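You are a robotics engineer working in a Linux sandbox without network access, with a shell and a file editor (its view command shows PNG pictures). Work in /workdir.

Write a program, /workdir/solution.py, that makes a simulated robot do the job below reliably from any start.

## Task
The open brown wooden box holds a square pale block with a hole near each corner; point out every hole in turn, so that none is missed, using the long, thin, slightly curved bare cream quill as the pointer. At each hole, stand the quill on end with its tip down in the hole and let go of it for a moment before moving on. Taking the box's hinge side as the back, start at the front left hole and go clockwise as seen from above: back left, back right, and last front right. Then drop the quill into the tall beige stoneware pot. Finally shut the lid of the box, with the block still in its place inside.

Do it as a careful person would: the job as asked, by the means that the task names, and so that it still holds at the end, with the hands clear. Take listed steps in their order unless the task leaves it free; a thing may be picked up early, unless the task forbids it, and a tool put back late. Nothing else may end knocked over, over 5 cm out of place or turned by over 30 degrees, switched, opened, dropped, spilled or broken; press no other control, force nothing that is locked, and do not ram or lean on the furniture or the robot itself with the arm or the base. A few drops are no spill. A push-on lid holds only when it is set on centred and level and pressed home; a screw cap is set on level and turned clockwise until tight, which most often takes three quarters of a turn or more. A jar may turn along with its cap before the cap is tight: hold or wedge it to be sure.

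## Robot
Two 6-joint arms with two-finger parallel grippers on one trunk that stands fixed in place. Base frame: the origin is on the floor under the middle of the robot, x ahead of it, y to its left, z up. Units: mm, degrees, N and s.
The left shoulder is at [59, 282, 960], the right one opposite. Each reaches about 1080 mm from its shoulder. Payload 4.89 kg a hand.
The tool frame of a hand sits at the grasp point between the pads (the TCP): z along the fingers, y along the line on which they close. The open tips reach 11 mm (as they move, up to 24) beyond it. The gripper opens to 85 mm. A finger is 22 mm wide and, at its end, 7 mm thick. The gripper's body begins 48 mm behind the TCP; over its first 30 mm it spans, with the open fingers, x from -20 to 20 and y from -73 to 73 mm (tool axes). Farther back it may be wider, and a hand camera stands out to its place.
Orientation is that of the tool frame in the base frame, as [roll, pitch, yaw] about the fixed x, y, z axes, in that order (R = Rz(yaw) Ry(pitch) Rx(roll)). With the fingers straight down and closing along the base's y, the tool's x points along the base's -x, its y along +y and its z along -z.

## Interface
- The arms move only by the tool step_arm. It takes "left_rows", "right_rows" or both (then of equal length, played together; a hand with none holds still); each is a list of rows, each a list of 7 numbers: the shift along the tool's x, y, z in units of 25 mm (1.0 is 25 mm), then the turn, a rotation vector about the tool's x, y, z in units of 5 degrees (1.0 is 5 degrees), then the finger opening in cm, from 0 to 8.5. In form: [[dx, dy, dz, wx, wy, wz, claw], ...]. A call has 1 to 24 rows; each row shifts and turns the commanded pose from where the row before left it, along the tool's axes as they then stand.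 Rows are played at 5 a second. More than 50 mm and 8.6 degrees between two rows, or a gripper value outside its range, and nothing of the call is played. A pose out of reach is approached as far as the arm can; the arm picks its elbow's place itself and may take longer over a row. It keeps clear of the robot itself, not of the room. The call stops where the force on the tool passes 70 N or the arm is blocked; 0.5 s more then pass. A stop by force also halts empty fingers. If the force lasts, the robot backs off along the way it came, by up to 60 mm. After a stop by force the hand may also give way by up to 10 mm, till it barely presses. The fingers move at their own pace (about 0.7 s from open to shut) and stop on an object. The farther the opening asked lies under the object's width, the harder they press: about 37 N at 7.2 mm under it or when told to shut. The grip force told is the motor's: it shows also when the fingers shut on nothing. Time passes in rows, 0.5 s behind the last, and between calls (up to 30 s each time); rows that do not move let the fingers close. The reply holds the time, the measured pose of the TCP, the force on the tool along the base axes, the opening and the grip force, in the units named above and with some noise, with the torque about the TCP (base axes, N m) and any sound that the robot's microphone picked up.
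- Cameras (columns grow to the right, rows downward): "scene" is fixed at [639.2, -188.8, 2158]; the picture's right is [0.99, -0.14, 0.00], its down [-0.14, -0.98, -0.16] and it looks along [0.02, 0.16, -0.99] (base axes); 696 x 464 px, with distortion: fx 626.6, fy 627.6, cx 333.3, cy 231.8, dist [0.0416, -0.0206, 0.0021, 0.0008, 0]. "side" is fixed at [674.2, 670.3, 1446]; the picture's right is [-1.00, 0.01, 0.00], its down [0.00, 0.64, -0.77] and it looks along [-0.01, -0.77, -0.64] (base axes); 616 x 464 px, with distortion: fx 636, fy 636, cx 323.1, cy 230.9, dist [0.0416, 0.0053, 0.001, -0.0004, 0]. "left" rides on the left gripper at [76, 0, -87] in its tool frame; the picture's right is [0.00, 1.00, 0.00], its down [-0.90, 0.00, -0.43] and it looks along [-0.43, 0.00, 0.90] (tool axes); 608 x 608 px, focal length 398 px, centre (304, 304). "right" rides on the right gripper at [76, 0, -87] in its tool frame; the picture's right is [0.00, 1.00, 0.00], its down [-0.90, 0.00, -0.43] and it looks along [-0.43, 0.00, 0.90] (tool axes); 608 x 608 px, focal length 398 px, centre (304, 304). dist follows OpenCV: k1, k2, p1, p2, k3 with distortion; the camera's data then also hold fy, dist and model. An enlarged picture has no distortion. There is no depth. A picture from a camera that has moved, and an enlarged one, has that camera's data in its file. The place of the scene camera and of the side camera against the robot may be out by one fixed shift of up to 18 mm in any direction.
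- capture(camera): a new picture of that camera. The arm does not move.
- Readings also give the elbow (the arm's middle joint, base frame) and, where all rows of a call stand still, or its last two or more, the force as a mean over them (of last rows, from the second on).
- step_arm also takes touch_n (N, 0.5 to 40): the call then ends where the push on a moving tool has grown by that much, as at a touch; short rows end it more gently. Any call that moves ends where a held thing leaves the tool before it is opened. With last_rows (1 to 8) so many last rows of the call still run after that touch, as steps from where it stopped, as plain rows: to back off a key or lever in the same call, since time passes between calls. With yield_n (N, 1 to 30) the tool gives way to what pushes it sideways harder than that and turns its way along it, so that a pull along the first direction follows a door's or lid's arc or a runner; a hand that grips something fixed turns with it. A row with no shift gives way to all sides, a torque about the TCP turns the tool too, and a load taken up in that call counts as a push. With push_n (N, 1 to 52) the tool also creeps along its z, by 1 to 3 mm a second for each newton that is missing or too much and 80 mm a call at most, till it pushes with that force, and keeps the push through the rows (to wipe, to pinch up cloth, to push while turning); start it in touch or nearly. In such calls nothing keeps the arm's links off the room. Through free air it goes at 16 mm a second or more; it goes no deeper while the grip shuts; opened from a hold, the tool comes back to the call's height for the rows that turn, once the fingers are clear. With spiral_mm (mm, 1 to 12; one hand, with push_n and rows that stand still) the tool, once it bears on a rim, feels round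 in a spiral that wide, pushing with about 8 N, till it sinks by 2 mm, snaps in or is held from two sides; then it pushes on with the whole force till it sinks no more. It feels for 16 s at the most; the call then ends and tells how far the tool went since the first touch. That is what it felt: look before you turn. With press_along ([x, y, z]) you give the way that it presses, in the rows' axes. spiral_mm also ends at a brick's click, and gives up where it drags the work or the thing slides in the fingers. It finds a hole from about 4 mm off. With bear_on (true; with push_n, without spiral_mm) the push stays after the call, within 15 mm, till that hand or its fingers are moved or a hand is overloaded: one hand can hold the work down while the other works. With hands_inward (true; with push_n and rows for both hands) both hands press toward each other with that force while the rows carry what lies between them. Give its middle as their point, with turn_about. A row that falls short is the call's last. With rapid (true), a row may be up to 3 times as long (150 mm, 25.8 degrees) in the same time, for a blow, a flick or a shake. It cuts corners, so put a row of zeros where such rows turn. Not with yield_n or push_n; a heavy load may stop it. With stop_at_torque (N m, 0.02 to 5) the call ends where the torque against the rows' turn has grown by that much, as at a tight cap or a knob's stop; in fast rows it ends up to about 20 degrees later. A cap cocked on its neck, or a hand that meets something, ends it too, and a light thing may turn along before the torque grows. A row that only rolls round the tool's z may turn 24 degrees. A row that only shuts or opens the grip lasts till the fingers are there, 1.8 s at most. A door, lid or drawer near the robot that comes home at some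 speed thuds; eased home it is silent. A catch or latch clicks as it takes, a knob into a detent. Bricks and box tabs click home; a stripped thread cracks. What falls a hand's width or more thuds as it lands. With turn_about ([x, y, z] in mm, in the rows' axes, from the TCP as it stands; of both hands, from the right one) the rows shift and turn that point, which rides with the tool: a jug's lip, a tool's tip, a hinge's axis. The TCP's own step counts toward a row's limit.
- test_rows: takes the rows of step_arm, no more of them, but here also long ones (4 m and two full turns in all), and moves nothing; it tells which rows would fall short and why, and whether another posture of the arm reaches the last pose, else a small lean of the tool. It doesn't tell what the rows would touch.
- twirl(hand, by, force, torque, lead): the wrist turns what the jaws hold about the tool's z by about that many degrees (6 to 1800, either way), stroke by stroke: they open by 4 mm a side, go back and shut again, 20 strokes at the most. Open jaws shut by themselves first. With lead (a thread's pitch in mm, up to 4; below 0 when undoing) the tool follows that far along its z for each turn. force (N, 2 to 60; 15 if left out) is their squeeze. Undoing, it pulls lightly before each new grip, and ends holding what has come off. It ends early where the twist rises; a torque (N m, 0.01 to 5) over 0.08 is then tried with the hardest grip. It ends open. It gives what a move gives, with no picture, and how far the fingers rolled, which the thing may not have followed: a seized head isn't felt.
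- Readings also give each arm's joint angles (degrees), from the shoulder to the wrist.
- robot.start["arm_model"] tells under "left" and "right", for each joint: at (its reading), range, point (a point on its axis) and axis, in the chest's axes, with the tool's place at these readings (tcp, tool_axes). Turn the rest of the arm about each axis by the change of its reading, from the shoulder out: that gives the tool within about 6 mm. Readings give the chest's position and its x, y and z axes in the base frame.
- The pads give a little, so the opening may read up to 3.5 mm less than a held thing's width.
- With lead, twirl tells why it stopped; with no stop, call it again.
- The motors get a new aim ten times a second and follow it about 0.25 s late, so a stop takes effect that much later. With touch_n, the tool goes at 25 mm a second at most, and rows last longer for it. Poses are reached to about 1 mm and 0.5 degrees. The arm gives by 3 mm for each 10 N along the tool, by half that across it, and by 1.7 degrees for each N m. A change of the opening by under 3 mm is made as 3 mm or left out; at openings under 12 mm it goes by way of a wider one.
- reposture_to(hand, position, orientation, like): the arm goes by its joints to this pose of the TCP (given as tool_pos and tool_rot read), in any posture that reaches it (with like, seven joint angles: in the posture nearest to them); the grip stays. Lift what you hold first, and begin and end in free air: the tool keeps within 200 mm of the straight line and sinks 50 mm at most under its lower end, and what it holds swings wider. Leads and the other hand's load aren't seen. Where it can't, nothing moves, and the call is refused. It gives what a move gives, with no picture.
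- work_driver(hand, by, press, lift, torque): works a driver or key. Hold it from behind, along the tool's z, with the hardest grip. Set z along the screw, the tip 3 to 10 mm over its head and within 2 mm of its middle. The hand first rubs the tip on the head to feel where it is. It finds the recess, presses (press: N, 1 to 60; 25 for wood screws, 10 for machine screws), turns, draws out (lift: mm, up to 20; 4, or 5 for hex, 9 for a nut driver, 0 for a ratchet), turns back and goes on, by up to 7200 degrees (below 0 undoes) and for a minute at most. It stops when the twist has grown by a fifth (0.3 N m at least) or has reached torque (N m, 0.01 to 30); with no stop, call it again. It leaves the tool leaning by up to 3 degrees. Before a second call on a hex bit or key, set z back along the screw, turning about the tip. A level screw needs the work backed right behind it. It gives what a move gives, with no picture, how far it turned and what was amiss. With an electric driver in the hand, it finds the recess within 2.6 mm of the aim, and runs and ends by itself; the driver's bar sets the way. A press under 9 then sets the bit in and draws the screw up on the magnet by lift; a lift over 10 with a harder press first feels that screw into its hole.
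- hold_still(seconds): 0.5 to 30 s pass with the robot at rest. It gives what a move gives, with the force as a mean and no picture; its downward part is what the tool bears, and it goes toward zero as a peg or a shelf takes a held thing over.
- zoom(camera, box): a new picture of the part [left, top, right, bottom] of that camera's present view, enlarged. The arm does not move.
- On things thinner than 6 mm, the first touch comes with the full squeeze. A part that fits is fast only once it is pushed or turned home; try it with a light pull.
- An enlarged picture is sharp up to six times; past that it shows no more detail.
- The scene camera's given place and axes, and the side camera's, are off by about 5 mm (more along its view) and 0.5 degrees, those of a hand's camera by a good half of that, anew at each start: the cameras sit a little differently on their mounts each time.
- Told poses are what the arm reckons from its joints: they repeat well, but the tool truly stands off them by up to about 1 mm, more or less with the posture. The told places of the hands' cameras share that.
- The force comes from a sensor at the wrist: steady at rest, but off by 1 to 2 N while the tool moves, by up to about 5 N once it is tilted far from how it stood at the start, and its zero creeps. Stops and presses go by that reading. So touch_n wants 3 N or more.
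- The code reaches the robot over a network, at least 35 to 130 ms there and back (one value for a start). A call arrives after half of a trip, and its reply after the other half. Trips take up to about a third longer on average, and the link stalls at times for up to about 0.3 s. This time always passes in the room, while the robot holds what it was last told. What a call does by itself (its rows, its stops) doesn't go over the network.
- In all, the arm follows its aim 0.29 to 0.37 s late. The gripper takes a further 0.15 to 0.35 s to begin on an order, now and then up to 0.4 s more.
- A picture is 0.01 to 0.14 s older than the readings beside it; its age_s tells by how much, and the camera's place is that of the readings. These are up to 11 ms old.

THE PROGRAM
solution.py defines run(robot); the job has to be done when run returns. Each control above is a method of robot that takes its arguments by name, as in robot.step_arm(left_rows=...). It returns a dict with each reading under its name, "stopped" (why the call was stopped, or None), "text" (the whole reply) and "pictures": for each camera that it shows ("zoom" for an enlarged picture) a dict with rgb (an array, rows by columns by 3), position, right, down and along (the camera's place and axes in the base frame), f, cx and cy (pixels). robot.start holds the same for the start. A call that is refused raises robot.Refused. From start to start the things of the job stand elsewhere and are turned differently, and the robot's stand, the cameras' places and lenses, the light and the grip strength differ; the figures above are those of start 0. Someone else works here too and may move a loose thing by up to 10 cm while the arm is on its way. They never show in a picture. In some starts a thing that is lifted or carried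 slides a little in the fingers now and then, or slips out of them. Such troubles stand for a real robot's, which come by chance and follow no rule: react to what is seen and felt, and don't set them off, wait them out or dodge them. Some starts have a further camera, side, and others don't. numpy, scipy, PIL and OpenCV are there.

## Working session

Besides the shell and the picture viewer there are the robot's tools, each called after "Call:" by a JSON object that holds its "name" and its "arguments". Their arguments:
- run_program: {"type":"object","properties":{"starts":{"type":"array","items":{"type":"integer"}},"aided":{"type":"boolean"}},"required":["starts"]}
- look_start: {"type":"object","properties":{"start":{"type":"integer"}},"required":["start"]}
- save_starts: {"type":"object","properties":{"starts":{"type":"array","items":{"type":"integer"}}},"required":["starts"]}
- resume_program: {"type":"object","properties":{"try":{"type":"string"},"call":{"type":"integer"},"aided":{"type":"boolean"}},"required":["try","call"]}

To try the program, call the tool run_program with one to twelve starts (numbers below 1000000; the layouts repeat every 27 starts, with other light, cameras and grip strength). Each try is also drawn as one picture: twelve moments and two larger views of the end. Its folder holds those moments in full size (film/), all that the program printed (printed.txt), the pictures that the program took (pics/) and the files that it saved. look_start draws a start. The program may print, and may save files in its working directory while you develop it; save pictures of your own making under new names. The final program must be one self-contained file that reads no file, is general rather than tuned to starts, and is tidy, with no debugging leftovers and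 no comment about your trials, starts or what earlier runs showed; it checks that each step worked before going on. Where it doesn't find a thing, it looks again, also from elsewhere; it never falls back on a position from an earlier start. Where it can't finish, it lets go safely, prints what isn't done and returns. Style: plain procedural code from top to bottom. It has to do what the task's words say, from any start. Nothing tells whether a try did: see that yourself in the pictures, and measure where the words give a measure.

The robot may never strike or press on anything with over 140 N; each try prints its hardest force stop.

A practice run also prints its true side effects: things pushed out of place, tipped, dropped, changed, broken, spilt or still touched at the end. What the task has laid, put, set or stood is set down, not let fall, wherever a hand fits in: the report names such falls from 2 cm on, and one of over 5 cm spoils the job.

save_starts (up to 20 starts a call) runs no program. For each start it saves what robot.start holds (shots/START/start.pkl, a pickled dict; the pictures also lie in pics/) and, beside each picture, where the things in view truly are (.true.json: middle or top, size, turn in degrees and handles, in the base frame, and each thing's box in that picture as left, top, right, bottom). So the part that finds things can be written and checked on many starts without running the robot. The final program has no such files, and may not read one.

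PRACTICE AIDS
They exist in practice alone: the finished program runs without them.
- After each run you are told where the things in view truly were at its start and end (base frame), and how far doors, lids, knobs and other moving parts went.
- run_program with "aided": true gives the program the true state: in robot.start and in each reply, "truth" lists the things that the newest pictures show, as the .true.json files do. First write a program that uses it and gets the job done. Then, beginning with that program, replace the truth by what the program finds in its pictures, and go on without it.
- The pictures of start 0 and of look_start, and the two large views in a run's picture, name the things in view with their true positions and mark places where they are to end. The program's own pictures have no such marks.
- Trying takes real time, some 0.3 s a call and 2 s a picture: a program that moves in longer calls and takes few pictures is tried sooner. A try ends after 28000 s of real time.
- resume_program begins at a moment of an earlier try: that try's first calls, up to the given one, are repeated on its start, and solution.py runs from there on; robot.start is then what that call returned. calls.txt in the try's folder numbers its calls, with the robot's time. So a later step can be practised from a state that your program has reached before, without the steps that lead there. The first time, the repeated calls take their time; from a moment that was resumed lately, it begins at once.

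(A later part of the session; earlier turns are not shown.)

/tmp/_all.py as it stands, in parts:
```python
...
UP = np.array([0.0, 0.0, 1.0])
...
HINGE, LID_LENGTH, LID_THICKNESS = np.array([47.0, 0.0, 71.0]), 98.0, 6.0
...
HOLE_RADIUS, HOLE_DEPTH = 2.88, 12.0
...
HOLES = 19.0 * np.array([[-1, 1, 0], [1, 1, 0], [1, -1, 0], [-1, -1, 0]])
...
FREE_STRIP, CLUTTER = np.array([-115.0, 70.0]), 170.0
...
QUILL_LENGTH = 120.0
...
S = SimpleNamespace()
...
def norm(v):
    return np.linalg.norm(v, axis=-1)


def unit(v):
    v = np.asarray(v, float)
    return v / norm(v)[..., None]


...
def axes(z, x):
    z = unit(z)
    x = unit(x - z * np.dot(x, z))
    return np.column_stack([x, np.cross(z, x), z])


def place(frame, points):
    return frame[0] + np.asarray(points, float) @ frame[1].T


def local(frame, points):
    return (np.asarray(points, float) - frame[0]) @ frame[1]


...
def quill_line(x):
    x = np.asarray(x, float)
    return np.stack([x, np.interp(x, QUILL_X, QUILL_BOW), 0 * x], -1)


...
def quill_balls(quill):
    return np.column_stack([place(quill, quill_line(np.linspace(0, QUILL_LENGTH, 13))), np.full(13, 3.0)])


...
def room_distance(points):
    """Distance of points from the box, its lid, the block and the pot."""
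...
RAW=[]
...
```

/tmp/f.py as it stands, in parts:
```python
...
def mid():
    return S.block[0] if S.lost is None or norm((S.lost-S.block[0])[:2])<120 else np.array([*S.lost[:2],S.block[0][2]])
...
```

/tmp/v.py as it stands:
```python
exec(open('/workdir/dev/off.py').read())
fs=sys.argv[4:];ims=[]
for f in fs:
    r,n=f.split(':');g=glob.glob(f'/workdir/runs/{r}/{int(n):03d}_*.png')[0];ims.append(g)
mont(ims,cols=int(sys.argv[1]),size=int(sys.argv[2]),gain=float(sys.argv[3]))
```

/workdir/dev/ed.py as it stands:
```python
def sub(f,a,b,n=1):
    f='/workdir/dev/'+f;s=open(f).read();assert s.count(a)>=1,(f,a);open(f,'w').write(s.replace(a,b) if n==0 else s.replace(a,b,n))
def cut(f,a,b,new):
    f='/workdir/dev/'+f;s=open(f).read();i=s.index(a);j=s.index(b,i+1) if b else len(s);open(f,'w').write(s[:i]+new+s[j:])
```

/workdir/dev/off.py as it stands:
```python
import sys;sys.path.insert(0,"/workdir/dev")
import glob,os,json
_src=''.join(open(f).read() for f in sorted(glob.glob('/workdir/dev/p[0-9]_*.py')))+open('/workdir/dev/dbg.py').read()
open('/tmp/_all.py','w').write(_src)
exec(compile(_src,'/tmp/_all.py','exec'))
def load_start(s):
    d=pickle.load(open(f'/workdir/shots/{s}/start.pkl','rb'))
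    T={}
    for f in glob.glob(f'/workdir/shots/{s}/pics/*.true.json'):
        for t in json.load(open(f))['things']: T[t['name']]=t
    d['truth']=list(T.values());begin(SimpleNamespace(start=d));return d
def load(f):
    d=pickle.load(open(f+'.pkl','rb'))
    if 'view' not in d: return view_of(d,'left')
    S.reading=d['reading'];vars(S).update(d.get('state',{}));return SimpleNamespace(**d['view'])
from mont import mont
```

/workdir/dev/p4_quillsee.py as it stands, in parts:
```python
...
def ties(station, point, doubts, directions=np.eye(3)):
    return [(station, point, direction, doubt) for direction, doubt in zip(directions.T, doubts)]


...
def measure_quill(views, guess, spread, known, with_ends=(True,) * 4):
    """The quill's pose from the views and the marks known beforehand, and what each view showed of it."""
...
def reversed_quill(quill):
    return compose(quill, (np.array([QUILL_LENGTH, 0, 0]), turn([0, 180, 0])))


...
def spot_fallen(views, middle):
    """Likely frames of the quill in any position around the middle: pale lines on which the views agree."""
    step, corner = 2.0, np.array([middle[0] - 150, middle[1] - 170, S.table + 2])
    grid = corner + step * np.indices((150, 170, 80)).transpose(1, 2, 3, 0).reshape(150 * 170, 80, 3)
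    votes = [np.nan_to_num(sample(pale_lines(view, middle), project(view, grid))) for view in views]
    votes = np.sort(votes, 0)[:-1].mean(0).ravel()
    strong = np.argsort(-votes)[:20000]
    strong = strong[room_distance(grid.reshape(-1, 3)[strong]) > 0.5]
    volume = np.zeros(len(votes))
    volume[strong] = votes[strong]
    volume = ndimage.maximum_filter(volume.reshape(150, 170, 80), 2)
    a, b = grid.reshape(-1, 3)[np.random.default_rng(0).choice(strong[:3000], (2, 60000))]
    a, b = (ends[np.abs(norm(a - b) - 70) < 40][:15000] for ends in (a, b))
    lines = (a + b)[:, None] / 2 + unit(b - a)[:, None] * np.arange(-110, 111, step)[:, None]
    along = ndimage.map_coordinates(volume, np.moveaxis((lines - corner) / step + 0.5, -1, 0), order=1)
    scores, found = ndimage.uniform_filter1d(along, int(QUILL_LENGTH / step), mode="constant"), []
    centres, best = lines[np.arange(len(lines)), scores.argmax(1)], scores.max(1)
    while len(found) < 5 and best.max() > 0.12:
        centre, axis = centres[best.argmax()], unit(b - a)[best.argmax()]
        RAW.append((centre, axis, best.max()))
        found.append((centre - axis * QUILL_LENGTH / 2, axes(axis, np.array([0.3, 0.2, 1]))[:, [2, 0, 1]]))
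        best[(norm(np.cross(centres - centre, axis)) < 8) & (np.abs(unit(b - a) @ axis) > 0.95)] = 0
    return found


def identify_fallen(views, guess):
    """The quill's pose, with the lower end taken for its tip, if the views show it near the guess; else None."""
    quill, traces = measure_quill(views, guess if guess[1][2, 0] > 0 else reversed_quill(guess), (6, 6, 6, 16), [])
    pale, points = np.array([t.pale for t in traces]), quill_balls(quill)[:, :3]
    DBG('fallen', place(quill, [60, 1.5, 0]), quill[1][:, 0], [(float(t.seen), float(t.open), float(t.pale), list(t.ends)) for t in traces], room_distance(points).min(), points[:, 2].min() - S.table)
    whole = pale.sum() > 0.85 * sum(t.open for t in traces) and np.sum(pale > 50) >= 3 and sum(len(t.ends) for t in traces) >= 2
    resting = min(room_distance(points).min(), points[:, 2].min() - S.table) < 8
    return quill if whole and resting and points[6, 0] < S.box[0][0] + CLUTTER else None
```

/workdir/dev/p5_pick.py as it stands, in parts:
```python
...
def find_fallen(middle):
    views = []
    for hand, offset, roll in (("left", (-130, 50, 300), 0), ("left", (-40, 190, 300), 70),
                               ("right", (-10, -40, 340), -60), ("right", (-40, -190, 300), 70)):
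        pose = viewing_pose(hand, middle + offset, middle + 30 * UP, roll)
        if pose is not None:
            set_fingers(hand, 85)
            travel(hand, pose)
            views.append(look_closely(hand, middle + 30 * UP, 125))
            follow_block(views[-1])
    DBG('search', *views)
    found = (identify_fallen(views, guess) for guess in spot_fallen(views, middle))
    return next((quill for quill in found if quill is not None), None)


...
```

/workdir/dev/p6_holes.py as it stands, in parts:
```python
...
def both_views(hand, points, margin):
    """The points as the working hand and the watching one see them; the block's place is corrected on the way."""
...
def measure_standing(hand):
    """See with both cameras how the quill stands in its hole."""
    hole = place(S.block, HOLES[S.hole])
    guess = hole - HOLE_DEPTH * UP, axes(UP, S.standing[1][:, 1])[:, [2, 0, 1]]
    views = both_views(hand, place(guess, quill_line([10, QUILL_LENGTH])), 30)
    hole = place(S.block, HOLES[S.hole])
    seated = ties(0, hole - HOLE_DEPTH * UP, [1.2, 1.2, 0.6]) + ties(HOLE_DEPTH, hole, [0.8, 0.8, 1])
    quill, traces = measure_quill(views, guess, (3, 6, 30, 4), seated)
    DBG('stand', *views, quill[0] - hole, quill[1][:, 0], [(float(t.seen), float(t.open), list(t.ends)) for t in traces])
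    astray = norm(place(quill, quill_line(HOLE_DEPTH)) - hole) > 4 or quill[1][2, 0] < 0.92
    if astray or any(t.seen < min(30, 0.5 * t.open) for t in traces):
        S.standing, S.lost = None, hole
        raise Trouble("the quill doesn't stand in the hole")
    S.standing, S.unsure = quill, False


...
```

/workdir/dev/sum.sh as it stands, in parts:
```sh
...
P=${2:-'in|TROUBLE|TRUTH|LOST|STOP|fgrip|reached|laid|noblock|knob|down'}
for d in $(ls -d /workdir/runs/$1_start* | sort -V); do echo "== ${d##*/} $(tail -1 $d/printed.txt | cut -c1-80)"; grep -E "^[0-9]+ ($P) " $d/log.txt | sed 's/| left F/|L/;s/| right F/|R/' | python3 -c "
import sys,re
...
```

Call:
{"name": "run_program", "arguments": {"starts": [0,1,17,5,6,15], "aided": true}}

```text
start 0: the program ran to its end; ended at 403 s after 210 calls; force stops 0; side effects: none; picture: runs/022_start0/film.png
truly, at the start (base frame, mm): curved long quill middle [716.0, 117.0, 762.0], turned -86.0 degrees; first jig hole top [811.0, 169.0, 771.0], turned -90.0 degrees; third jig hole top [849.0, 169.0, 771.0], turned -90.0 degrees; fourth jig hole top [849.0, 131.0, 771.0], turned -90.0 degrees; second jig hole top [811.0, 131.0, 771.0], turned -90.0 degrees; stoneware feather pot middle [830.0, -304.0, 822.0], turned -6.0 degrees; chair box lid middle [882.0, 150.0, 882.0], turned to 92.1 degrees (shut 0.0, open 105.0)
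truly, at the end (base frame, mm): curved long quill middle [855.0, 118.0, 810.0], turned -82.0 degrees; first jig hole top [808.0, 167.0, 771.0], turned -89.0 degrees; third jig hole top [846.0, 168.0, 771.0], turned -89.0 degrees; fourth jig hole top [847.0, 130.0, 771.0], turned -89.0 degrees; second jig hole top [809.0, 129.0, 771.0], turned -89.0 degrees; stoneware feather pot middle [830.0, -304.0, 822.0], turned -6.0 degrees; chair box lid middle [883.0, 150.0, 882.0], turned to 92.7 degrees (shut 0.0, open 105.0)
truly, parts that move: chair box lid turns from 0 (shut) to 105 (open) degrees: 92.1 at the start, 92.1 to 92.7 on the way, 92.7 at the end
Trouble: the quill has left the fingers
Trouble: the quill has left the fingers
Trouble: no hand can get at the fallen quill
Trouble: no hand can get at the fallen quill
Trouble: no hand can get at the fallen quill
Not done (no hand can get at the fallen quill): pointing out the back right hole, pointing out the front right hole, dropping the quill into the pot, shutting the lid.

start 1: the program ran to its end; ended at 250 s after 154 calls; force stops 0; side effects: none; picture: runs/022_start1/film.png
truly, at the start (base frame, mm): curved long quill middle [807.0, 91.0, 762.0], turned -81.0 degrees; first jig hole top [811.0, 269.0, 771.0], turned -90.0 degrees; third jig hole top [849.0, 269.0, 771.0], turned -90.0 degrees; fourth jig hole top [849.0, 231.0, 771.0], turned -90.0 degrees; second jig hole top [811.0, 231.0, 771.0], turned -90.0 degrees; stoneware feather pot middle [778.0, -77.0, 822.0], turned -139.0 degrees; chair box lid middle [882.0, 250.0, 882.0], turned to 92.1 degrees (shut 0.0, open 105.0)
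truly, at the end (base frame, mm): curved long quill middle [742.0, 31.0, 759.0], turned -87.0 degrees; first jig hole top [811.0, 269.0, 771.0], turned -90.0 degrees; third jig hole top [849.0, 269.0, 771.0], turned -90.0 degrees; fourth jig hole top [849.0, 231.0, 771.0], turned -90.0 degrees; second jig hole top [811.0, 231.0, 771.0], turned -90.0 degrees; stoneware feather pot middle [778.0, -77.0, 822.0], turned -139.0 degrees; chair box lid middle [882.0, 250.0, 882.0], turned to 92.1 degrees (shut 0.0, open 105.0)
truly, parts that move: chair box lid turns from 0 (shut) to 105 (open) degrees: 92.1 at the start, 92.1 to 92.1 on the way, 92.1 at the end
Trouble: the fingers missed the quill
Trouble: the fingers missed the quill
Trouble: the fingers missed the quill
Not done (the fingers missed the quill): pointing out the front left hole, pointing out the back left hole, pointing out the back right hole, pointing out the front right hole, dropping the quill into the pot, shutting the lid.

start 17: the program ran to its end; ended at 507 s after 304 calls; force stops 0; side effects: none; picture: runs/022_start17/film.png
truly, at the start (base frame, mm): curved long quill middle [638.0, -176.0, 762.0], turned 78.0 degrees; first jig hole top [761.0, 219.0, 771.0], turned -90.0 degrees; third jig hole top [799.0, 219.0, 771.0], turned -90.0 degrees; fourth jig hole top [799.0, 181.0, 771.0], turned -90.0 degrees; second jig hole top [761.0, 181.0, 771.0], turned -90.0 degrees; stoneware feather pot middle [751.0, 44.0, 822.0], turned 51.0 degrees; chair box lid middle [832.0, 200.0, 882.0], turned to 92.1 degrees (shut 0.0, open 105.0)
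truly, at the end (base frame, mm): curved long quill middle [789.0, 177.0, 830.0], turned -165.0 degrees; first jig hole top [760.0, 218.0, 771.0], turned -89.0 degrees; third jig hole top [798.0, 219.0, 771.0], turned -89.0 degrees; fourth jig hole top [798.0, 181.0, 771.0], turned -89.0 degrees; second jig hole top [760.0, 180.0, 771.0], turned -89.0 degrees; stoneware feather pot middle [751.0, 44.0, 822.0], turned 51.0 degrees; chair box lid middle [833.0, 200.0, 882.0], turned to 92.6 degrees (shut 0.0, open 105.0)
truly, parts that move: chair box lid turns from 0 (shut) to 105 (open) degrees: 92.1 at the start, 92.1 to 92.6 on the way, 92.6 at the end
Trouble: the quill has left the fingers
Trouble: the quill isn't found
Trouble: the quill isn't found
Trouble: the quill isn't found
Not done (the quill isn't found): pointing out the back right hole, pointing out the front right hole, dropping the quill into the pot, shutting the lid.

start 5: the program ran to its end; ended at 532 s after 314 calls; force stops 0; side effects: none; picture: runs/022_start5/film.png
truly, at the start (base frame, mm): curved long quill middle [682.0, 106.0, 762.0], turned 26.0 degrees; first jig hole top [761.0, 269.0, 771.0], turned -90.0 degrees; third jig hole top [799.0, 269.0, 771.0], turned -90.0 degrees; fourth jig hole top [799.0, 231.0, 771.0], turned -90.0 degrees; second jig hole top [761.0, 231.0, 771.0], turned -90.0 degrees; stoneware feather pot middle [775.0, -81.0, 822.0], turned -115.0 degrees; chair box lid middle [832.0, 250.0, 882.0], turned to 92.1 degrees (shut 0.0, open 105.0)
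truly, at the end (base frame, mm): curved long quill middle [750.0, 262.0, 829.0], turned -155.0 degrees; first jig hole top [761.0, 269.0, 771.0], turned -90.0 degrees; third jig hole top [799.0, 269.0, 771.0], turned -90.0 degrees; fourth jig hole top [799.0, 231.0, 771.0], turned -90.0 degrees; second jig hole top [761.0, 231.0, 771.0], turned -90.0 degrees; stoneware feather pot middle [775.0, -81.0, 822.0], turned -115.0 degrees; chair box lid middle [832.0, 250.0, 882.0], turned to 92.2 degrees (shut 0.0, open 105.0); wooden chair box middle [780.0, 250.0, 795.0], turned -90.0 degrees
truly, parts that move: chair box lid turns from 0 (shut) to 105 (open) degrees: 92.1 at the start, 92.1 to 92.2 on the way, 92.2 at the end
Trouble: the quill has left the fingers
Trouble: the quill has left the fingers
Trouble: the quill isn't found
Trouble: the quill isn't found
Trouble: the quill isn't found
Not done (the quill isn't found): pointing out the front left hole, pointing out the back left hole, pointing out the back right hole, pointing out the front right hole, dropping the quill into the pot, shutting the lid.

start 6: the program ran to its end; ended at 505 s after 258 calls; force stops 0; side effects: none; picture: runs/022_start6/film.png
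truly, at the start (base frame, mm): curved long quill middle [723.0, -129.0, 762.0], turned -98.0 degrees; first jig hole top [861.0, 219.0, 771.0], turned -90.0 degrees; third jig hole top [899.0, 219.0, 771.0], turned -90.0 degrees; fourth jig hole top [899.0, 181.0, 771.0], turned -90.0 degrees; second jig hole top [861.0, 181.0, 771.0], turned -90.0 degrees; stoneware feather pot middle [917.0, -386.0, 822.0], turned -125.0 degrees; chair box lid middle [932.0, 200.0, 882.0], turned to 92.1 degrees (shut 0.0, open 105.0)
truly, at the end (base frame, mm): curved long quill middle [858.0, 93.0, 762.0], turned 176.0 degrees; first jig hole top [859.0, 219.0, 771.0], turned -89.0 degrees; third jig hole top [897.0, 220.0, 771.0], turned -89.0 degrees; fourth jig hole top [897.0, 182.0, 771.0], turned -89.0 degrees; second jig hole top [859.0, 181.0, 771.0], turned -89.0 degrees; stoneware feather pot middle [917.0, -386.0, 822.0], turned -125.0 degrees; chair box lid middle [933.0, 200.0, 882.0], turned to 93.1 degrees (shut 0.0, open 105.0)
truly, parts that move: chair box lid turns from 0 (shut) to 105 (open) degrees: 92.1 at the start, 92.1 to 93.1 on the way, 93.1 at the end
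Trouble: the quill has left the fingers
Trouble: the quill has left the fingers
Trouble: no free way for the left hand
Trouble: no free way for the left hand
Trouble: no free way for the left hand
Not done (no free way for the left hand): dropping the quill into the pot, shutting the lid.

start 15: the program ran to its end; ended at 312 s after 173 calls; force stops 0; side effects: none; picture: runs/022_start15/film.png
truly, at the start (base frame, mm): curved long quill middle [712.0, 139.0, 762.0], turned 29.0 degrees; first jig hole top [811.0, 169.0, 771.0], turned -90.0 degrees; third jig hole top [849.0, 169.0, 771.0], turned -90.0 degrees; fourth jig hole top [849.0, 131.0, 771.0], turned -90.0 degrees; second jig hole top [811.0, 131.0, 771.0], turned -90.0 degrees; stoneware feather pot middle [785.0, -69.0, 822.0], turned -116.0 degrees; chair box lid middle [882.0, 150.0, 882.0], turned to 92.1 degrees (shut 0.0, open 105.0)
truly, at the end (base frame, mm): curved long quill middle [861.0, 166.0, 830.0], turned 0.0 degrees; first jig hole top [810.0, 168.0, 771.0], turned -89.0 degrees; third jig hole top [848.0, 169.0, 771.0], turned -89.0 degrees; fourth jig hole top [849.0, 131.0, 771.0], turned -89.0 degrees; second jig hole top [811.0, 130.0, 771.0], turned -89.0 degrees; stoneware feather pot middle [785.0, -69.0, 822.0], turned -116.0 degrees; chair box lid middle [883.0, 150.0, 882.0], turned to 92.6 degrees (shut 0.0, open 105.0)
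truly, parts that move: chair box lid turns from 0 (shut) to 105 (open) degrees: 92.1 at the start, 92.1 to 92.6 on the way, 92.6 at the end
Trouble: the quill has left the fingers
Trouble: the quill has left the fingers
Trouble: no hand can get at the standing quill
Trouble: no hand can get at the standing quill
Trouble: no hand can get at the standing quill
Not done (no hand can get at the standing quill): pointing out the back left hole, pointing out the back right hole, pointing out the front right hole, dropping the quill into the pot, shutting the lid.
```

```bash
cd /workdir; grep -vE " (cal|over|trouble|box|block|pot) " runs/022_start1/log.txt | cut -c1-160 | tail -42
```

```text
101 ident 021 [805.9   90.97 762.44] -83.01 116.0 116.0 [1.  0.3] 0.11
101 grip left (100.0, 15, 6)
108 lying 022 [806.77  90.43 762.43] -82.99 116.0 116.0 [120.0, 0.0]
110 lying 023 [806.77  90.43 762.45] -82.99 1.5 115.5 []
112 ident 024 [741.7   29.8  762.42] -89.17 116.0 116.0 [2.88 0.13] 0.19
112 grip left (40, 0, 0)
116 lying 025 [740.85  31.   762.44] -89.09 116.0 116.0 [120.0, 0.0]
117 lying 026 [741.03  31.4  762.44] -89.16 116.0 116.0 [120.0, 0.0]
131 TROUBLE point_out the fingers missed the quill
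131 TRUTH ([742.0, 31.0, 759.0], -87.0, 38)
134 ident 031 [741.26  27.03 762.44] -87.94 87.5 87.5 [] 0.17
134 ident 032 [740.54  54.88 762.44] -90.1 80.5 91.0 [0.01] 0.12
134 ident 033 [946.58  24.64 762.44] 74.04 115.5 116.0 [0.02] 0.44
134 ident 034 [743.05  -3.86 762.45] -85.4 64.0 64.0 [] 0.4
140 ident 036 [741.81  28.89 762.44] -88.37 91.5 91.5 [] 0.14
140 ident 037 [948.59  23.64 762.45] 74.11 97.5 116.0 [0.03] 0.38
140 ident 038 [740.28  52.55 762.43] 89.82 115.5 115.5 [0.01] 0.51
140 ident 039 [938.84 -17.72 762.45] 77.62 94.0 115.5 [] 0.34
160 ident 042 [740.61  30.12 762.44] -88.52 116.0 116.0 [2.87 0.13] 0.18
160 grip left (40, 0, 0)
169 lying 043 [740.86  30.94 762.44] -88.44 116.0 116.0 [120.0, 0.0]
171 lying 044 [741.05  30.14 762.44] -88.26 116.0 116.0 [120.0, 0.0]
184 TROUBLE point_out the fingers missed the quill
184 TRUTH ([742.0, 31.0, 759.0], -87.0, 38)
191 ident 049 [740.79  32.96 762.44] -88.46 86.5 86.5 [] 0.13
191 ident 050 [742.73   2.11 762.45] -85.83 67.0 67.0 [] 0.38
191 ident 051 [740.36  60.91 762.44] -90.33 76.5 96.0 [0.01] 0.14
191 ident 052 [946.88  25.58 762.44] 73.69 116.0 116.0 [0.03] 0.46
197 ident 054 [742.36  29.37 762.44] -88.23 91.5 91.5 [] 0.15
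197 ident 055 [949.54  24.41 762.45] 74.07 98.0 116.0 [0.05] 0.36
197 ident 056 [740.75  55.13 762.43] 89.81 116.0 116.0 [0.01] 0.5
197 ident 057 [740.88 -15.21 762.45] 89.1 47.0 47.0 [] 0.49
217 ident 060 [741.17  32.29 762.44] -88.46 116.0 116.0 [0.01] 0.14
217 grip left (40, 0, 0)
226 lying 061 [740.98  33.32 762.44] -88.46 116.0 116.0 [120.0]
227 lying 062 [741.23  31.98 762.44] -88.32 116.0 116.0 [120.0, 0.0]
241 TROUBLE point_out the fingers missed the quill
241 TRUTH ([742.0, 31.0, 759.0], -87.0, 39)
```

```bash
cd /workdir; for s in 0 17 5 6 15; do echo == $s; grep -E "^[0-9]+ (SABOTAGE|TROUBLE|TRUTH|fgrip|reached|laid|search|done) " runs/022_start$s/log.txt | sed 's/  */ /g' | cut -c1-120 | grep -v "done finding"; done
```

```text
== 0
161 done pointing out the front left hole 161.2
174 TROUBLE point_out the quill has left the fingers
174 TRUTH ([819.0, 173.0, 813.0], 171.0, 85)
204 search 034 035 036 037
204 fgrip 4.95 left [-50.37 28.97 75.77] [ 0.04 0.01 -1. ] [-0.98 0.18 -0.03]
216 reached [-0.61 -0.13 -3.6 ] | left F [-0.7, 0.6, -0.2] w 14.5 0.0
231 laid [ 1.05 -0.42 -1.75] [790.24 262.13 769.75] | left F [-1.2, 1.0, 0.6] w 2.7 31.5
292 done pointing out the back left hole 292.0
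306 SABOTAGE [18.77 4.26 16.22] [-0.01 -0.05 1. ]
310 TROUBLE point_out the quill has left the fingers
310 TRUTH ([855.0, 118.0, 810.0], -82.0, 144)
341 search 051 052 053 054
341 TROUBLE point_out no hand can get at the fallen quill
341 TRUTH ([855.0, 118.0, 810.0], -82.0, 144)
367 search 058 059 060 061
367 TROUBLE point_out no hand can get at the fallen quill
367 TRUTH ([855.0, 118.0, 810.0], -82.0, 144)
393 search 065 066 067 068
393 TROUBLE point_out no hand can get at the fallen quill
393 TRUTH ([855.0, 118.0, 810.0], -82.0, 144)
== 17
164 done pointing out the front left hole 164.5
195 done pointing out the back left hole 195.0
210 SABOTAGE [ 19.17 -18.83 16. ] [-0. 0.05 1. ]
214 TROUBLE point_out the quill has left the fingers
214 TRUTH ([789.0, 177.0, 830.0], -165.0, 100)
245 search 040 041 042 043
315 TROUBLE point_out the quill isn't found
315 TRUTH ([789.0, 177.0, 830.0], -165.0, 100)
337 search 073 074 075 076
406 TROUBLE point_out the quill isn't found
406 TRUTH ([789.0, 177.0, 830.0], -165.0, 100)
427 search 104 105 106 107
499 TROUBLE point_out the quill isn't found
499 TRUTH ([789.0, 177.0, 830.0], -165.0, 100)
== 5
145 SABOTAGE [-75.49 -44.3 80.03] [0.47 0.14 0.87]
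149 TROUBLE point_out the quill has left the fingers
149 TRUTH ([657.0, 269.0, 764.0], 141.0, 90)
178 search 028 029 030 031
228 SABOTAGE [-18.95 19.05 75. ] [-0.04 0.03 1. ]
232 TROUBLE point_out the quill has left the fingers
232 TRUTH ([750.0, 262.0, 829.0], -155.0, 98)
264 search 041 042 043 044
335 TROUBLE point_out the quill isn't found
335 TRUTH ([750.0, 262.0, 829.0], -155.0, 98)
359 search 077 078 079 080
428 TROUBLE point_out the quill isn't found
428 TRUTH ([750.0, 262.0, 829.0], -155.0, 98)
451 search 112 113 114 115
524 TROUBLE point_out the quill isn't found
524 TRUTH ([750.0, 262.0, 829.0], -155.0, 98)
== 6
181 done pointing out the front left hole 181.2
194 SABOTAGE [-21.11 17.74 4.18] [-0.2 -0.01 0.98]
198 TROUBLE point_out the quill has left the fingers
198 TRUTH ([868.0, 216.0, 813.0], -180.0, 144)
235 search 040 041 042 043
235 fgrip 6.68 left [-49.74 11.96 78.08] [-0.09 0. -1. ] [-1. 0.02 0.09]
248 reached [-0.04 -0.27 -3.78] | left F [-0.1, 0.7, -0.1] w 13.9 0.0
253 SABOTAGE [38.55 19.31 11.93] [-0.83 -0.06 0.55]
257 TROUBLE point_out the quill has left the fingers
257 TRUTH ([868.0, 216.0, 813.0], -176.0, 140)
290 search 047 048 049 050
290 fgrip 4.64 left [-51.12 11.49 75.61] [-0. -0. -1.] [-1. -0.03 0.01]
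308 reached [-0.47 0.72 -2.81] | left F [0.1, 0.5, 0.0] w 13.5 0.2
324 laid [-0.33 -0.18 0.81] [868.74 67.11 771.84] | left F [0.8, 0.9, 2.9] w 3.3 29.6
381 done pointing out the back left hole 381.0
411 done pointing out the back right hole 411.3
442 done pointing out the front right hole 441.9
474 TROUBLE drop_in_pot no free way for the left hand
474 TRUTH ([856.0, 179.0, 928.0], -137.0, 90)
475 TROUBLE drop_in_pot no free way for the left hand
475 TRUTH ([856.0, 179.0, 928.0], -137.0, 90)
477 TROUBLE drop_in_pot no free way for the left hand
477 TRUTH ([856.0, 179.0, 928.0], -137.0, 90)
490 laid [ 0.14 0.41 -0.22] [857.33 89.35 776.98] | right F [-0.7, -0.5, -0.2] w 3.6 30.2
== 15
137 laid [0.31 0.19 0.17] [741.28 319.52 761.95] | left F [0.1, 0.1, 0.6] w 4.5 18.0
191 done pointing out the front left hole 191.2
205 SABOTAGE [-19.18 18.82 16. ] [0. 0.05 1. ]
209 TROUBLE point_out the quill has left the fingers
209 TRUTH ([800.0, 164.0, 830.0], -172.0, 100)
239 search 037 038 039 040
266 SABOTAGE [18.85 19.15 23.8 ] [-0.02 0.05 1. ]
270 TROUBLE point_out the quill has left the fingers
270 TRUTH ([861.0, 166.0, 830.0], 0.0, 77)
301 search 048 049 050 051
301 TROUBLE point_out no hand can get at the standing quill
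301 TRUTH ([861.0, 166.0, 830.0], 0.0, 77)
301 TROUBLE point_out no hand can get at the standing quill
301 TRUTH ([861.0, 166.0, 830.0], 0.0, 77)
301 TROUBLE point_out no hand can get at the standing quill
301 TRUTH ([861.0, 166.0, 830.0], 0.0, 77)
```

```bash
cd /workdir; python3 /tmp/v.py 3 520 0.7 022_start1:24 022_start1:25 022_start1:26 022_start1:28 022_start1:42 022_start1:44; ls runs/022_start1/*_trouble.png | head -4
```

```text
runs/022_start1/027_trouble.png
runs/022_start1/028_trouble.png
runs/022_start1/029_trouble.png
runs/022_start1/045_trouble.png
```

View /tmp/m.png

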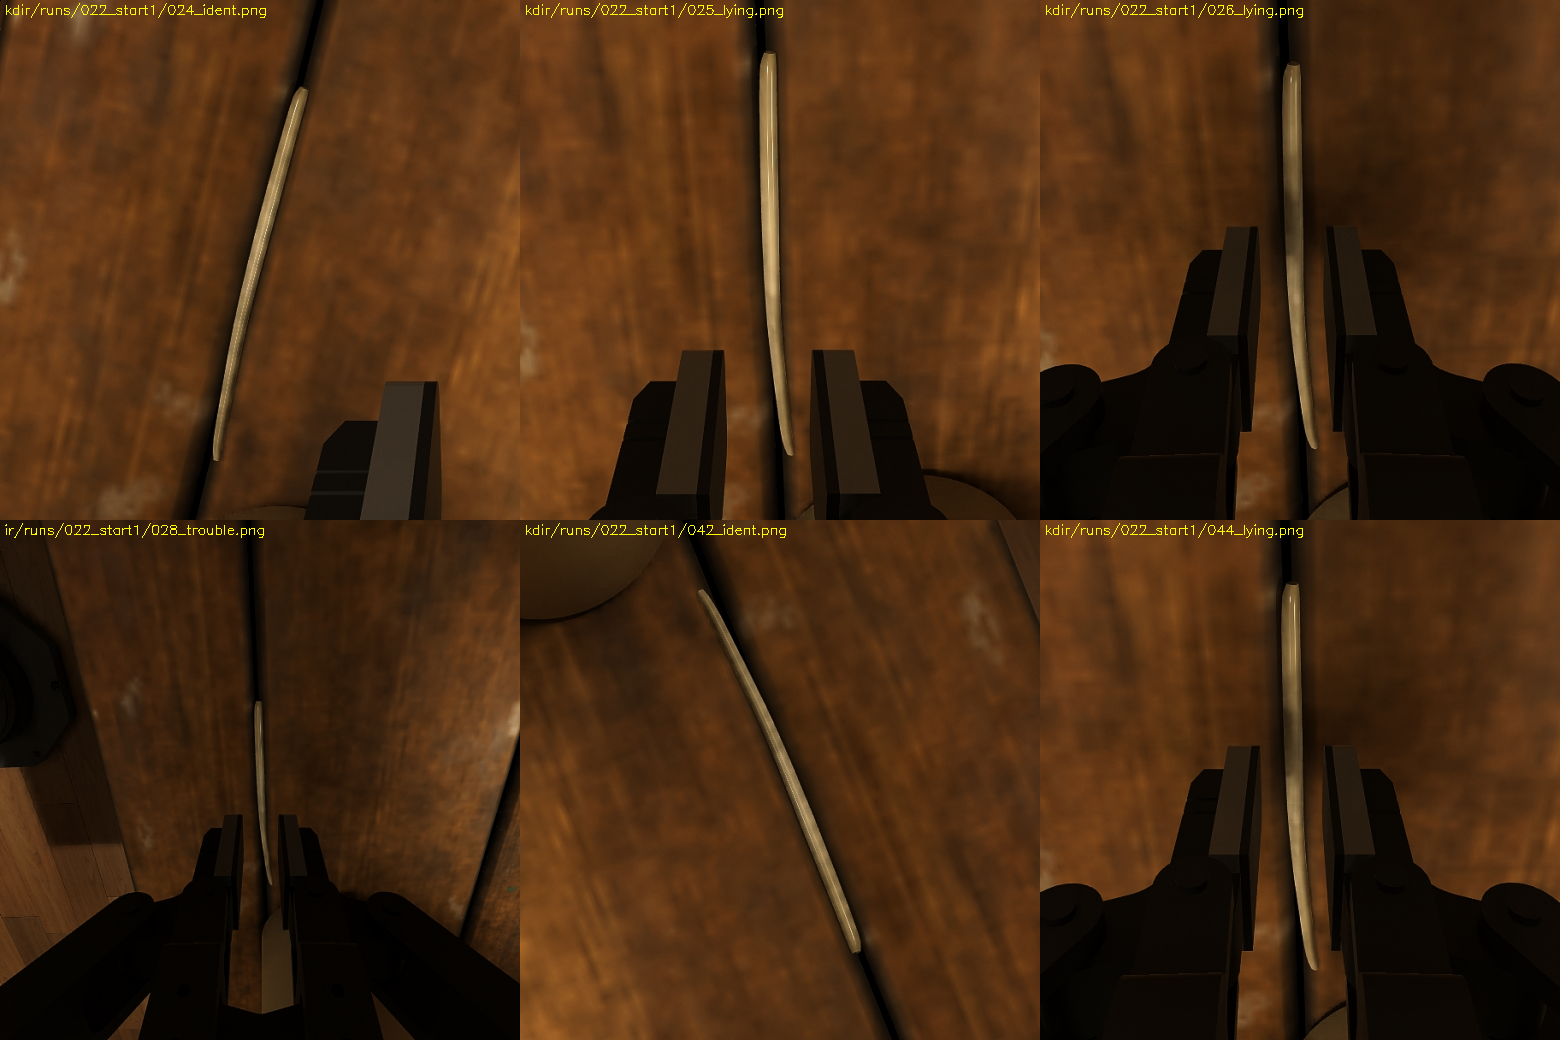

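```bash
cd /workdir; for s in 17 5; do grep -E "^[0-9]+ (fallen) " runs/022_start$s/log.txt | sed 's/  */ /g' | cut -c1-220 | awk -v s=$s '(s==17 && NR<=5)||(s==5 && NR>=2&&NR<=9)'; echo; done; python3 /tmp/v.py 4 380 0.7 022_start17:40 022_start17:41 022_start17:42 022_start17:43 022_start5:41 022_start5:42 022_start5:43 022_start5:44
```

```text
245 fallen [825.95 194.53 830.8 ] [0. 1. 0.] [(73.5, 115.5, 33.0, []), (99.5, 99.5, 94.5, []), (76.0, 114.5, 65.5, []), (115.5, 115.5, 105.0, [])] 0.63 69.73
245 fallen [824.51 193.88 835.4 ] [-0.01 -1. 0.04] [(93.0, 116.0, 91.5, [120.0]), (113.0, 115.5, 93.5, []), (76.5, 115.5, 43.5, []), (114.5, 115.5, 106.0, [])] 1.92 74.44
245 fallen [826.06 203.41 830.38] [ 0. 1. -0.02] [(61.5, 86.5, 19.5, [0.0]), (105.0, 107.0, 96.5, []), (72.0, 106.0, 57.0, []), (115.0, 115.5, 105.5, [])] 0.71 68.4
245 fallen [822.34 183.2 841.04] [-0.19 0.8 0.57] [(37.0, 80.0, 17.5, []), (100.0, 100.0, 98.0, []), (80.5, 94.0, 53.5, []), (115.5, 115.5, 108.5, [])] 0.97 45.87
245 fallen [819.67 214.66 848.94] [-0.13 -0.91 0.4 ] [(51.5, 107.0, 13.5, []), (111.5, 116.0, 97.0, [120.0]), (106.0, 115.5, 60.0, []), (113.0, 115.5, 98.5, [])] 1.71 63.85

178 fallen [673.7 256.14 763.53] [ 0.78 -0.63 0.02] [(47.0, 66.0, 46.0, []), (97.5, 115.5, 96.0, []), (97.0, 115.5, 96.0, []), (84.5, 108.5, 84.0, [])] 14.62 2.52
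178 fallen [817.65 249.27 855.44] [-0.14 -0.89 0.44] [(53.5, 104.0, 12.5, []), (110.5, 115.5, 97.0, []), (114.0, 114.0, 62.5, []), (113.5, 113.5, 89.0, [])] 1.75 68.01
178 fallen [826.52 270.48 829.09] [ 0.01 1. -0.02] [(73.5, 104.5, 48.5, []), (107.0, 115.5, 104.0, [120.0]), (77.0, 88.0, 44.0, []), (64.5, 64.5, 54.5, [])] 0.69 67.0
178 fallen [821.79 280.46 842.95] [-0.14 -0.9 0.42] [(49.0, 92.0, 13.0, []), (106.0, 115.5, 98.5, []), (100.5, 103.0, 44.0, []), (107.5, 109.0, 90.0, [])] 0.91 56.7
264 fallen [819.67 248.24 849.57] [ 0.09 0.95 -0.3 ] [(56.0, 116.0, 22.5, [120.0]), (97.0, 115.5, 83.0, []), (112.0, 116.0, 85.5, [120.0]), (115.0, 115.5, 92.5, [])] 1.04 70.66
264 fallen [750.02 262.33 829.77] [-0.23 -0.12 0.97] [(101.5, 108.5, 69.5, [120.0]), (98.5, 107.5, 91.5, [120.0]), (106.5, 108.0, 99.5, [120.0]), (105.5, 107.0, 86.5, [120.0])] -8.59 11.79
264 fallen [816.25 237.94 858.82] [-0.01 -1. 0.05] [(76.0, 115.5, 1.0, []), (91.5, 115.5, 74.0, []), (116.0, 116.0, 111.5, [120.0]), (114.0, 116.0, 96.5, [0.0])] 10.66 95.0
264 fallen [828.36 268.4 823.83] [-0.04 0.99 0.1 ] [(4.0, 12.0, 2.0, []), (112.0, 115.5, 109.0, []), (37.5, 54.5, 27.0, []), (42.5, 45.5, 40.0, [])] 1.86 56.91
```

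View /tmp/m.png

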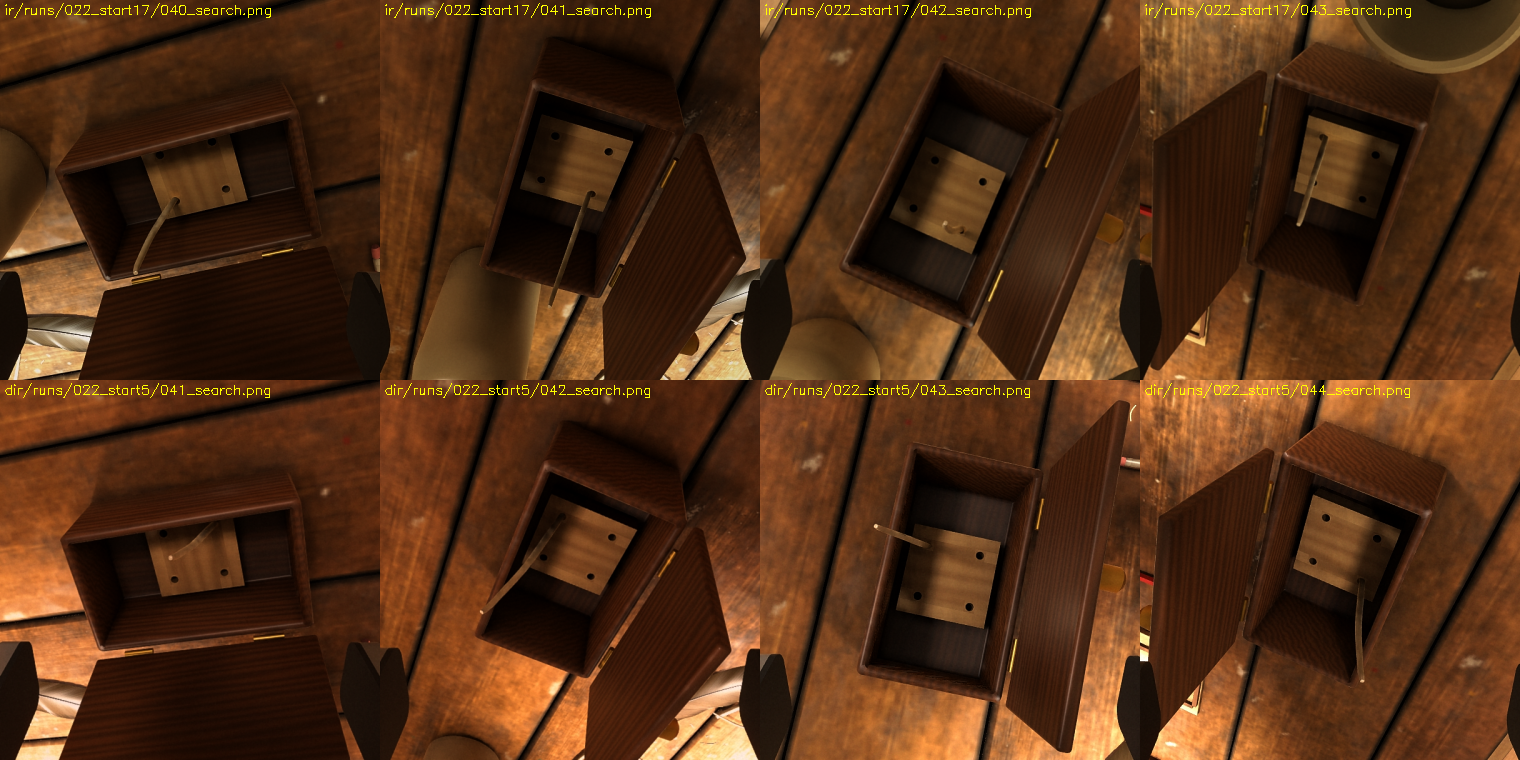

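```bash
cd /workdir/dev; python3 - <<'E'
from ed import *
cut('p4_quillsee.py','def identify_fallen(views, guess):',None,'''def seated(number):
    """The guessed pose of the quill standing in the hole, and the marks that the hole gives."""
    hole = place(S.block, HOLES[number])
    marks = ties(0, hole - HOLE_DEPTH * UP, [1.2, 1.2, 0.6]) + ties(HOLE_DEPTH, hole, [0.8, 0.8, 1])
    return (hole - HOLE_DEPTH * UP, axes(UP, S.block[1][:, 1])[:, [2, 0, 1]]), marks


def identify_fallen(views, guess, spread, known):
    """How surely the views show the quill near the guess, and its pose, with the lower end taken for its tip."""
    quill, traces = measure_quill(views, guess if guess[1][2, 0] > 0 else reversed_quill(guess), spread, known)
    points = quill_balls(quill)[:, :3]
    traces = [t for t, view in zip(traces, views) if abs(quill[1][:, 0] @ unit(view.told[0] - points[6])) < 0.985]
    DBG('fallen', place(quill, [60, 1.5, 0]), quill[1][:, 0], [(float(t.seen), float(t.open), float(t.pale), list(t.ends)) for t in traces], room_distance(points).min(), points[:, 2].min() - S.table)
    resting = min(room_distance(points).min(), points[:, 2].min() - S.table) < 8
    if not resting or sum(t.pale > 45 for t in traces) < 3 or points[6, 0] > S.box[0][0] + CLUTTER:
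        return 0.0, quill
    ends = sum(len(t.ends) for t in traces)
    return sum(t.seen + t.pale for t in traces) / sum(t.open for t in traces) + 0.1 * min(ends, 4), quill


def fallen_in(views, middle):
    """The quill's pose if the views show it around the middle, in a hole or in any other position; else None."""
    found = [identify_fallen(views, guess, (6, 6, 6, 16), []) for guess in spot_fallen(views, middle)]
    if norm(middle - S.block[0]) < 100:
        found += [identify_fallen(views, guess, (3, 6, 30, 4), known) for guess, known in map(seated, range(4))]
    merit, quill = max(found + [(0.0, None)], key=lambda pair: pair[0])
    RAW.append(found)
    return quill if merit > 1.9 else None
''')
sub('p4_quillsee.py','''    strong = strong[room_distance(grid.reshape(-1, 3)[strong]) > 0.5]
''','''    points = grid.reshape(-1, 3)[strong]
    hinge_gap = norm((local(S.box, points) - HINGE)[:, ::2]) < 9
    strong = strong[(room_distance(points) > 0.5) & ~hinge_gap]
''')
sub('p5_pick.py','''    found = (identify_fallen(views, guess) for guess in spot_fallen(views, middle))
    return next((quill for quill in found if quill is not None), None)
''','''    return fallen_in(views, middle)
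''')
sub('p6_holes.py','''    hole = place(S.block, HOLES[S.hole])
    guess = hole - HOLE_DEPTH * UP, axes(UP, S.standing[1][:, 1])[:, [2, 0, 1]]
    views = both_views(hand, place(guess, quill_line([10, QUILL_LENGTH])), 30)
    hole = place(S.block, HOLES[S.hole])
    seated = ties(0, hole - HOLE_DEPTH * UP, [1.2, 1.2, 0.6]) + ties(HOLE_DEPTH, hole, [0.8, 0.8, 1])
    quill, traces = measure_quill(views, guess, (3, 6, 30, 4), seated)
''','''    views = both_views(hand, place(seated(S.hole)[0], quill_line([10, QUILL_LENGTH])), 30)
    hole, (guess, known) = place(S.block, HOLES[S.hole]), seated(S.hole)
    guess = guess[0], axes(UP, S.standing[1][:, 1])[:, [2, 0, 1]]
    quill, traces = measure_quill(views, guess, (3, 6, 30, 4), known)
''')
E
cat > /tmp/f2.py <<'E'
exec(open('/tmp/f.py').read().split("if __name__")[0])
import multiprocessing as mp
def DBG(*a):pass
def one(arg):
    d,names,c=arg
    vs=[load(f'{d}/{n}_search') for n in names]
    RAW.clear();t0=time.time();q=fallen_in(vs,mid());F=RAW[-1]
    lat=lambda q:norm(np.cross(c-place(q,[60,1.5,0]),q[1][:,0]))
    return f"{d[-11:]}:{names[0]} {(c-S.block[0]).round()} -> {q and (place(q,[60,1.5,0])-c).round()} "+' '.join(('T' if lat(q)<5 else '')+'%.2f'%m for m,q in F)+' %.0fs'%(time.time()-t0)
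jobs=[]
for d in sorted(glob.glob('/workdir/runs/'+(sys.argv[1] if len(sys.argv)>1 else '0[12][0-9]')+'_start*')):
    if not os.path.exists(d+'/log.txt'):continue
    T=None;done=[]
    for l in open(d+'/log.txt').read().splitlines():
        if ' TRUTH ' in l and 'None' not in l:
            try:T=eval(l.split('TRUTH ')[1])
            except:pass
        if re.match(r'\d+ search ',l) and T:
            key=tuple(np.round(T[0]))
            if done.count(key)>=1:continue
            done.append(key);jobs.append((d,l.split()[2:],np.array(T[0])))
with mp.Pool(2) as p:
    for o in p.map(one,jobs):print(o)
E
python3 -W ignore /tmp/f2.py 2>&1 | tail -40
```

```text
/016_start9:047 [   9. -193.  -21.] -> None 0.00 0.00 0.00 0.00 0.00 3s
/017_start0:066 [-281.  190. -781.] -> None  1s
/017_start3:028 [-35. 392. -21.] -> None 0.00 0.00 0.00 1.60 0.00 0.00 0.00 0.00 0.00 6s
/021_start0:042 [ -9. -21.  30.] -> [-0. -0.  1.] T2.31 1.79 0.00 0.00 0.00 0.00 0.00 0.00 0.00 5s
/021_start1:040 [-12.   9.  29.] -> [ 1. -1.  2.] T2.26 0.00 0.00 1.55 0.00 0.00 0.00 0.00 0.00 5s
/021_start1:088 [ -9. -21.  29.] -> [ 0. -0.  1.] T2.26 0.00 0.00 0.00 0.00 0.00 0.00 0.00 0.00 5s
021_start10:038 [ -0. -16.   3.] -> [1. 0. 0.] T2.39 T1.97 1.63 T2.40 1.82 0.00 0.00 0.00 0.00 6s
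021_start13:031 [ 6. -3.  1.] -> [-2.  1.  1.] T2.33 T2.36 T2.18 1.42 T2.16 0.00 0.00 0.00 0.00 5s
021_start17:042 [ 30. -23.  47.] -> [-0. -1. -0.] T2.36 0.00 0.00 0.00 1.65 0.00 0.00 T2.36 0.00 5s
021_start17:101 [ 35. -10.  47.] -> [1. 0. 0.] T2.34 0.00 1.66 0.00 1.61 0.00 0.00 T1.84 0.00 6s
/021_start4:042 [14.  7.  0.] -> [-0.  1.  0.] T2.40 T2.38 T2.38 T2.40 T2.39 0.00 0.00 0.00 0.00 5s
/022_start0:034 [-10.  23.  30.] -> [ 1. -0.  1.] T2.25 1.90 1.60 1.84 0.00 0.00 0.00 0.00 0.00 6s
/022_start0:051 [ 28. -31.  27.] -> [0. 2. 1.] T2.12 T2.14 T1.93 T2.17 0.00 0.00 0.00 0.00 0.00 5s
022_start15:037 [-29.  16.  47.] -> [ 1. -1. -0.] T2.20 0.00 0.00 1.52 0.00 0.00 0.00 0.00 0.00 6s
022_start15:048 [32. 17. 47.] -> [-1. -0.  0.] T2.39 0.00 0.00 0.00 0.00 0.00 T2.38 0.00 0.00 5s
022_start17:040 [ 10. -22.  47.] -> [36. 17.  5.] 1.66 1.94 1.57 T0.00 1.67 0.00 0.00 T0.00 0.00 5s
/022_start5:028 [-123.   18.  -19.] -> [-1.  1.  0.] T2.34 0.00 1.71 0.00 0.00 0.00 0.00 0.00 0.00 5s
/022_start5:041 [-30.  11.  46.] -> [0. 0. 1.] T2.16 1.54 1.63 0.00 1.62 0.00 0.00 0.00 0.00 6s
/022_start6:040 [-12.  16.  30.] -> [-0. -1.  2.] T2.13 0.00 1.53 1.65 1.62 0.00 0.00 0.00 0.00 5s
```

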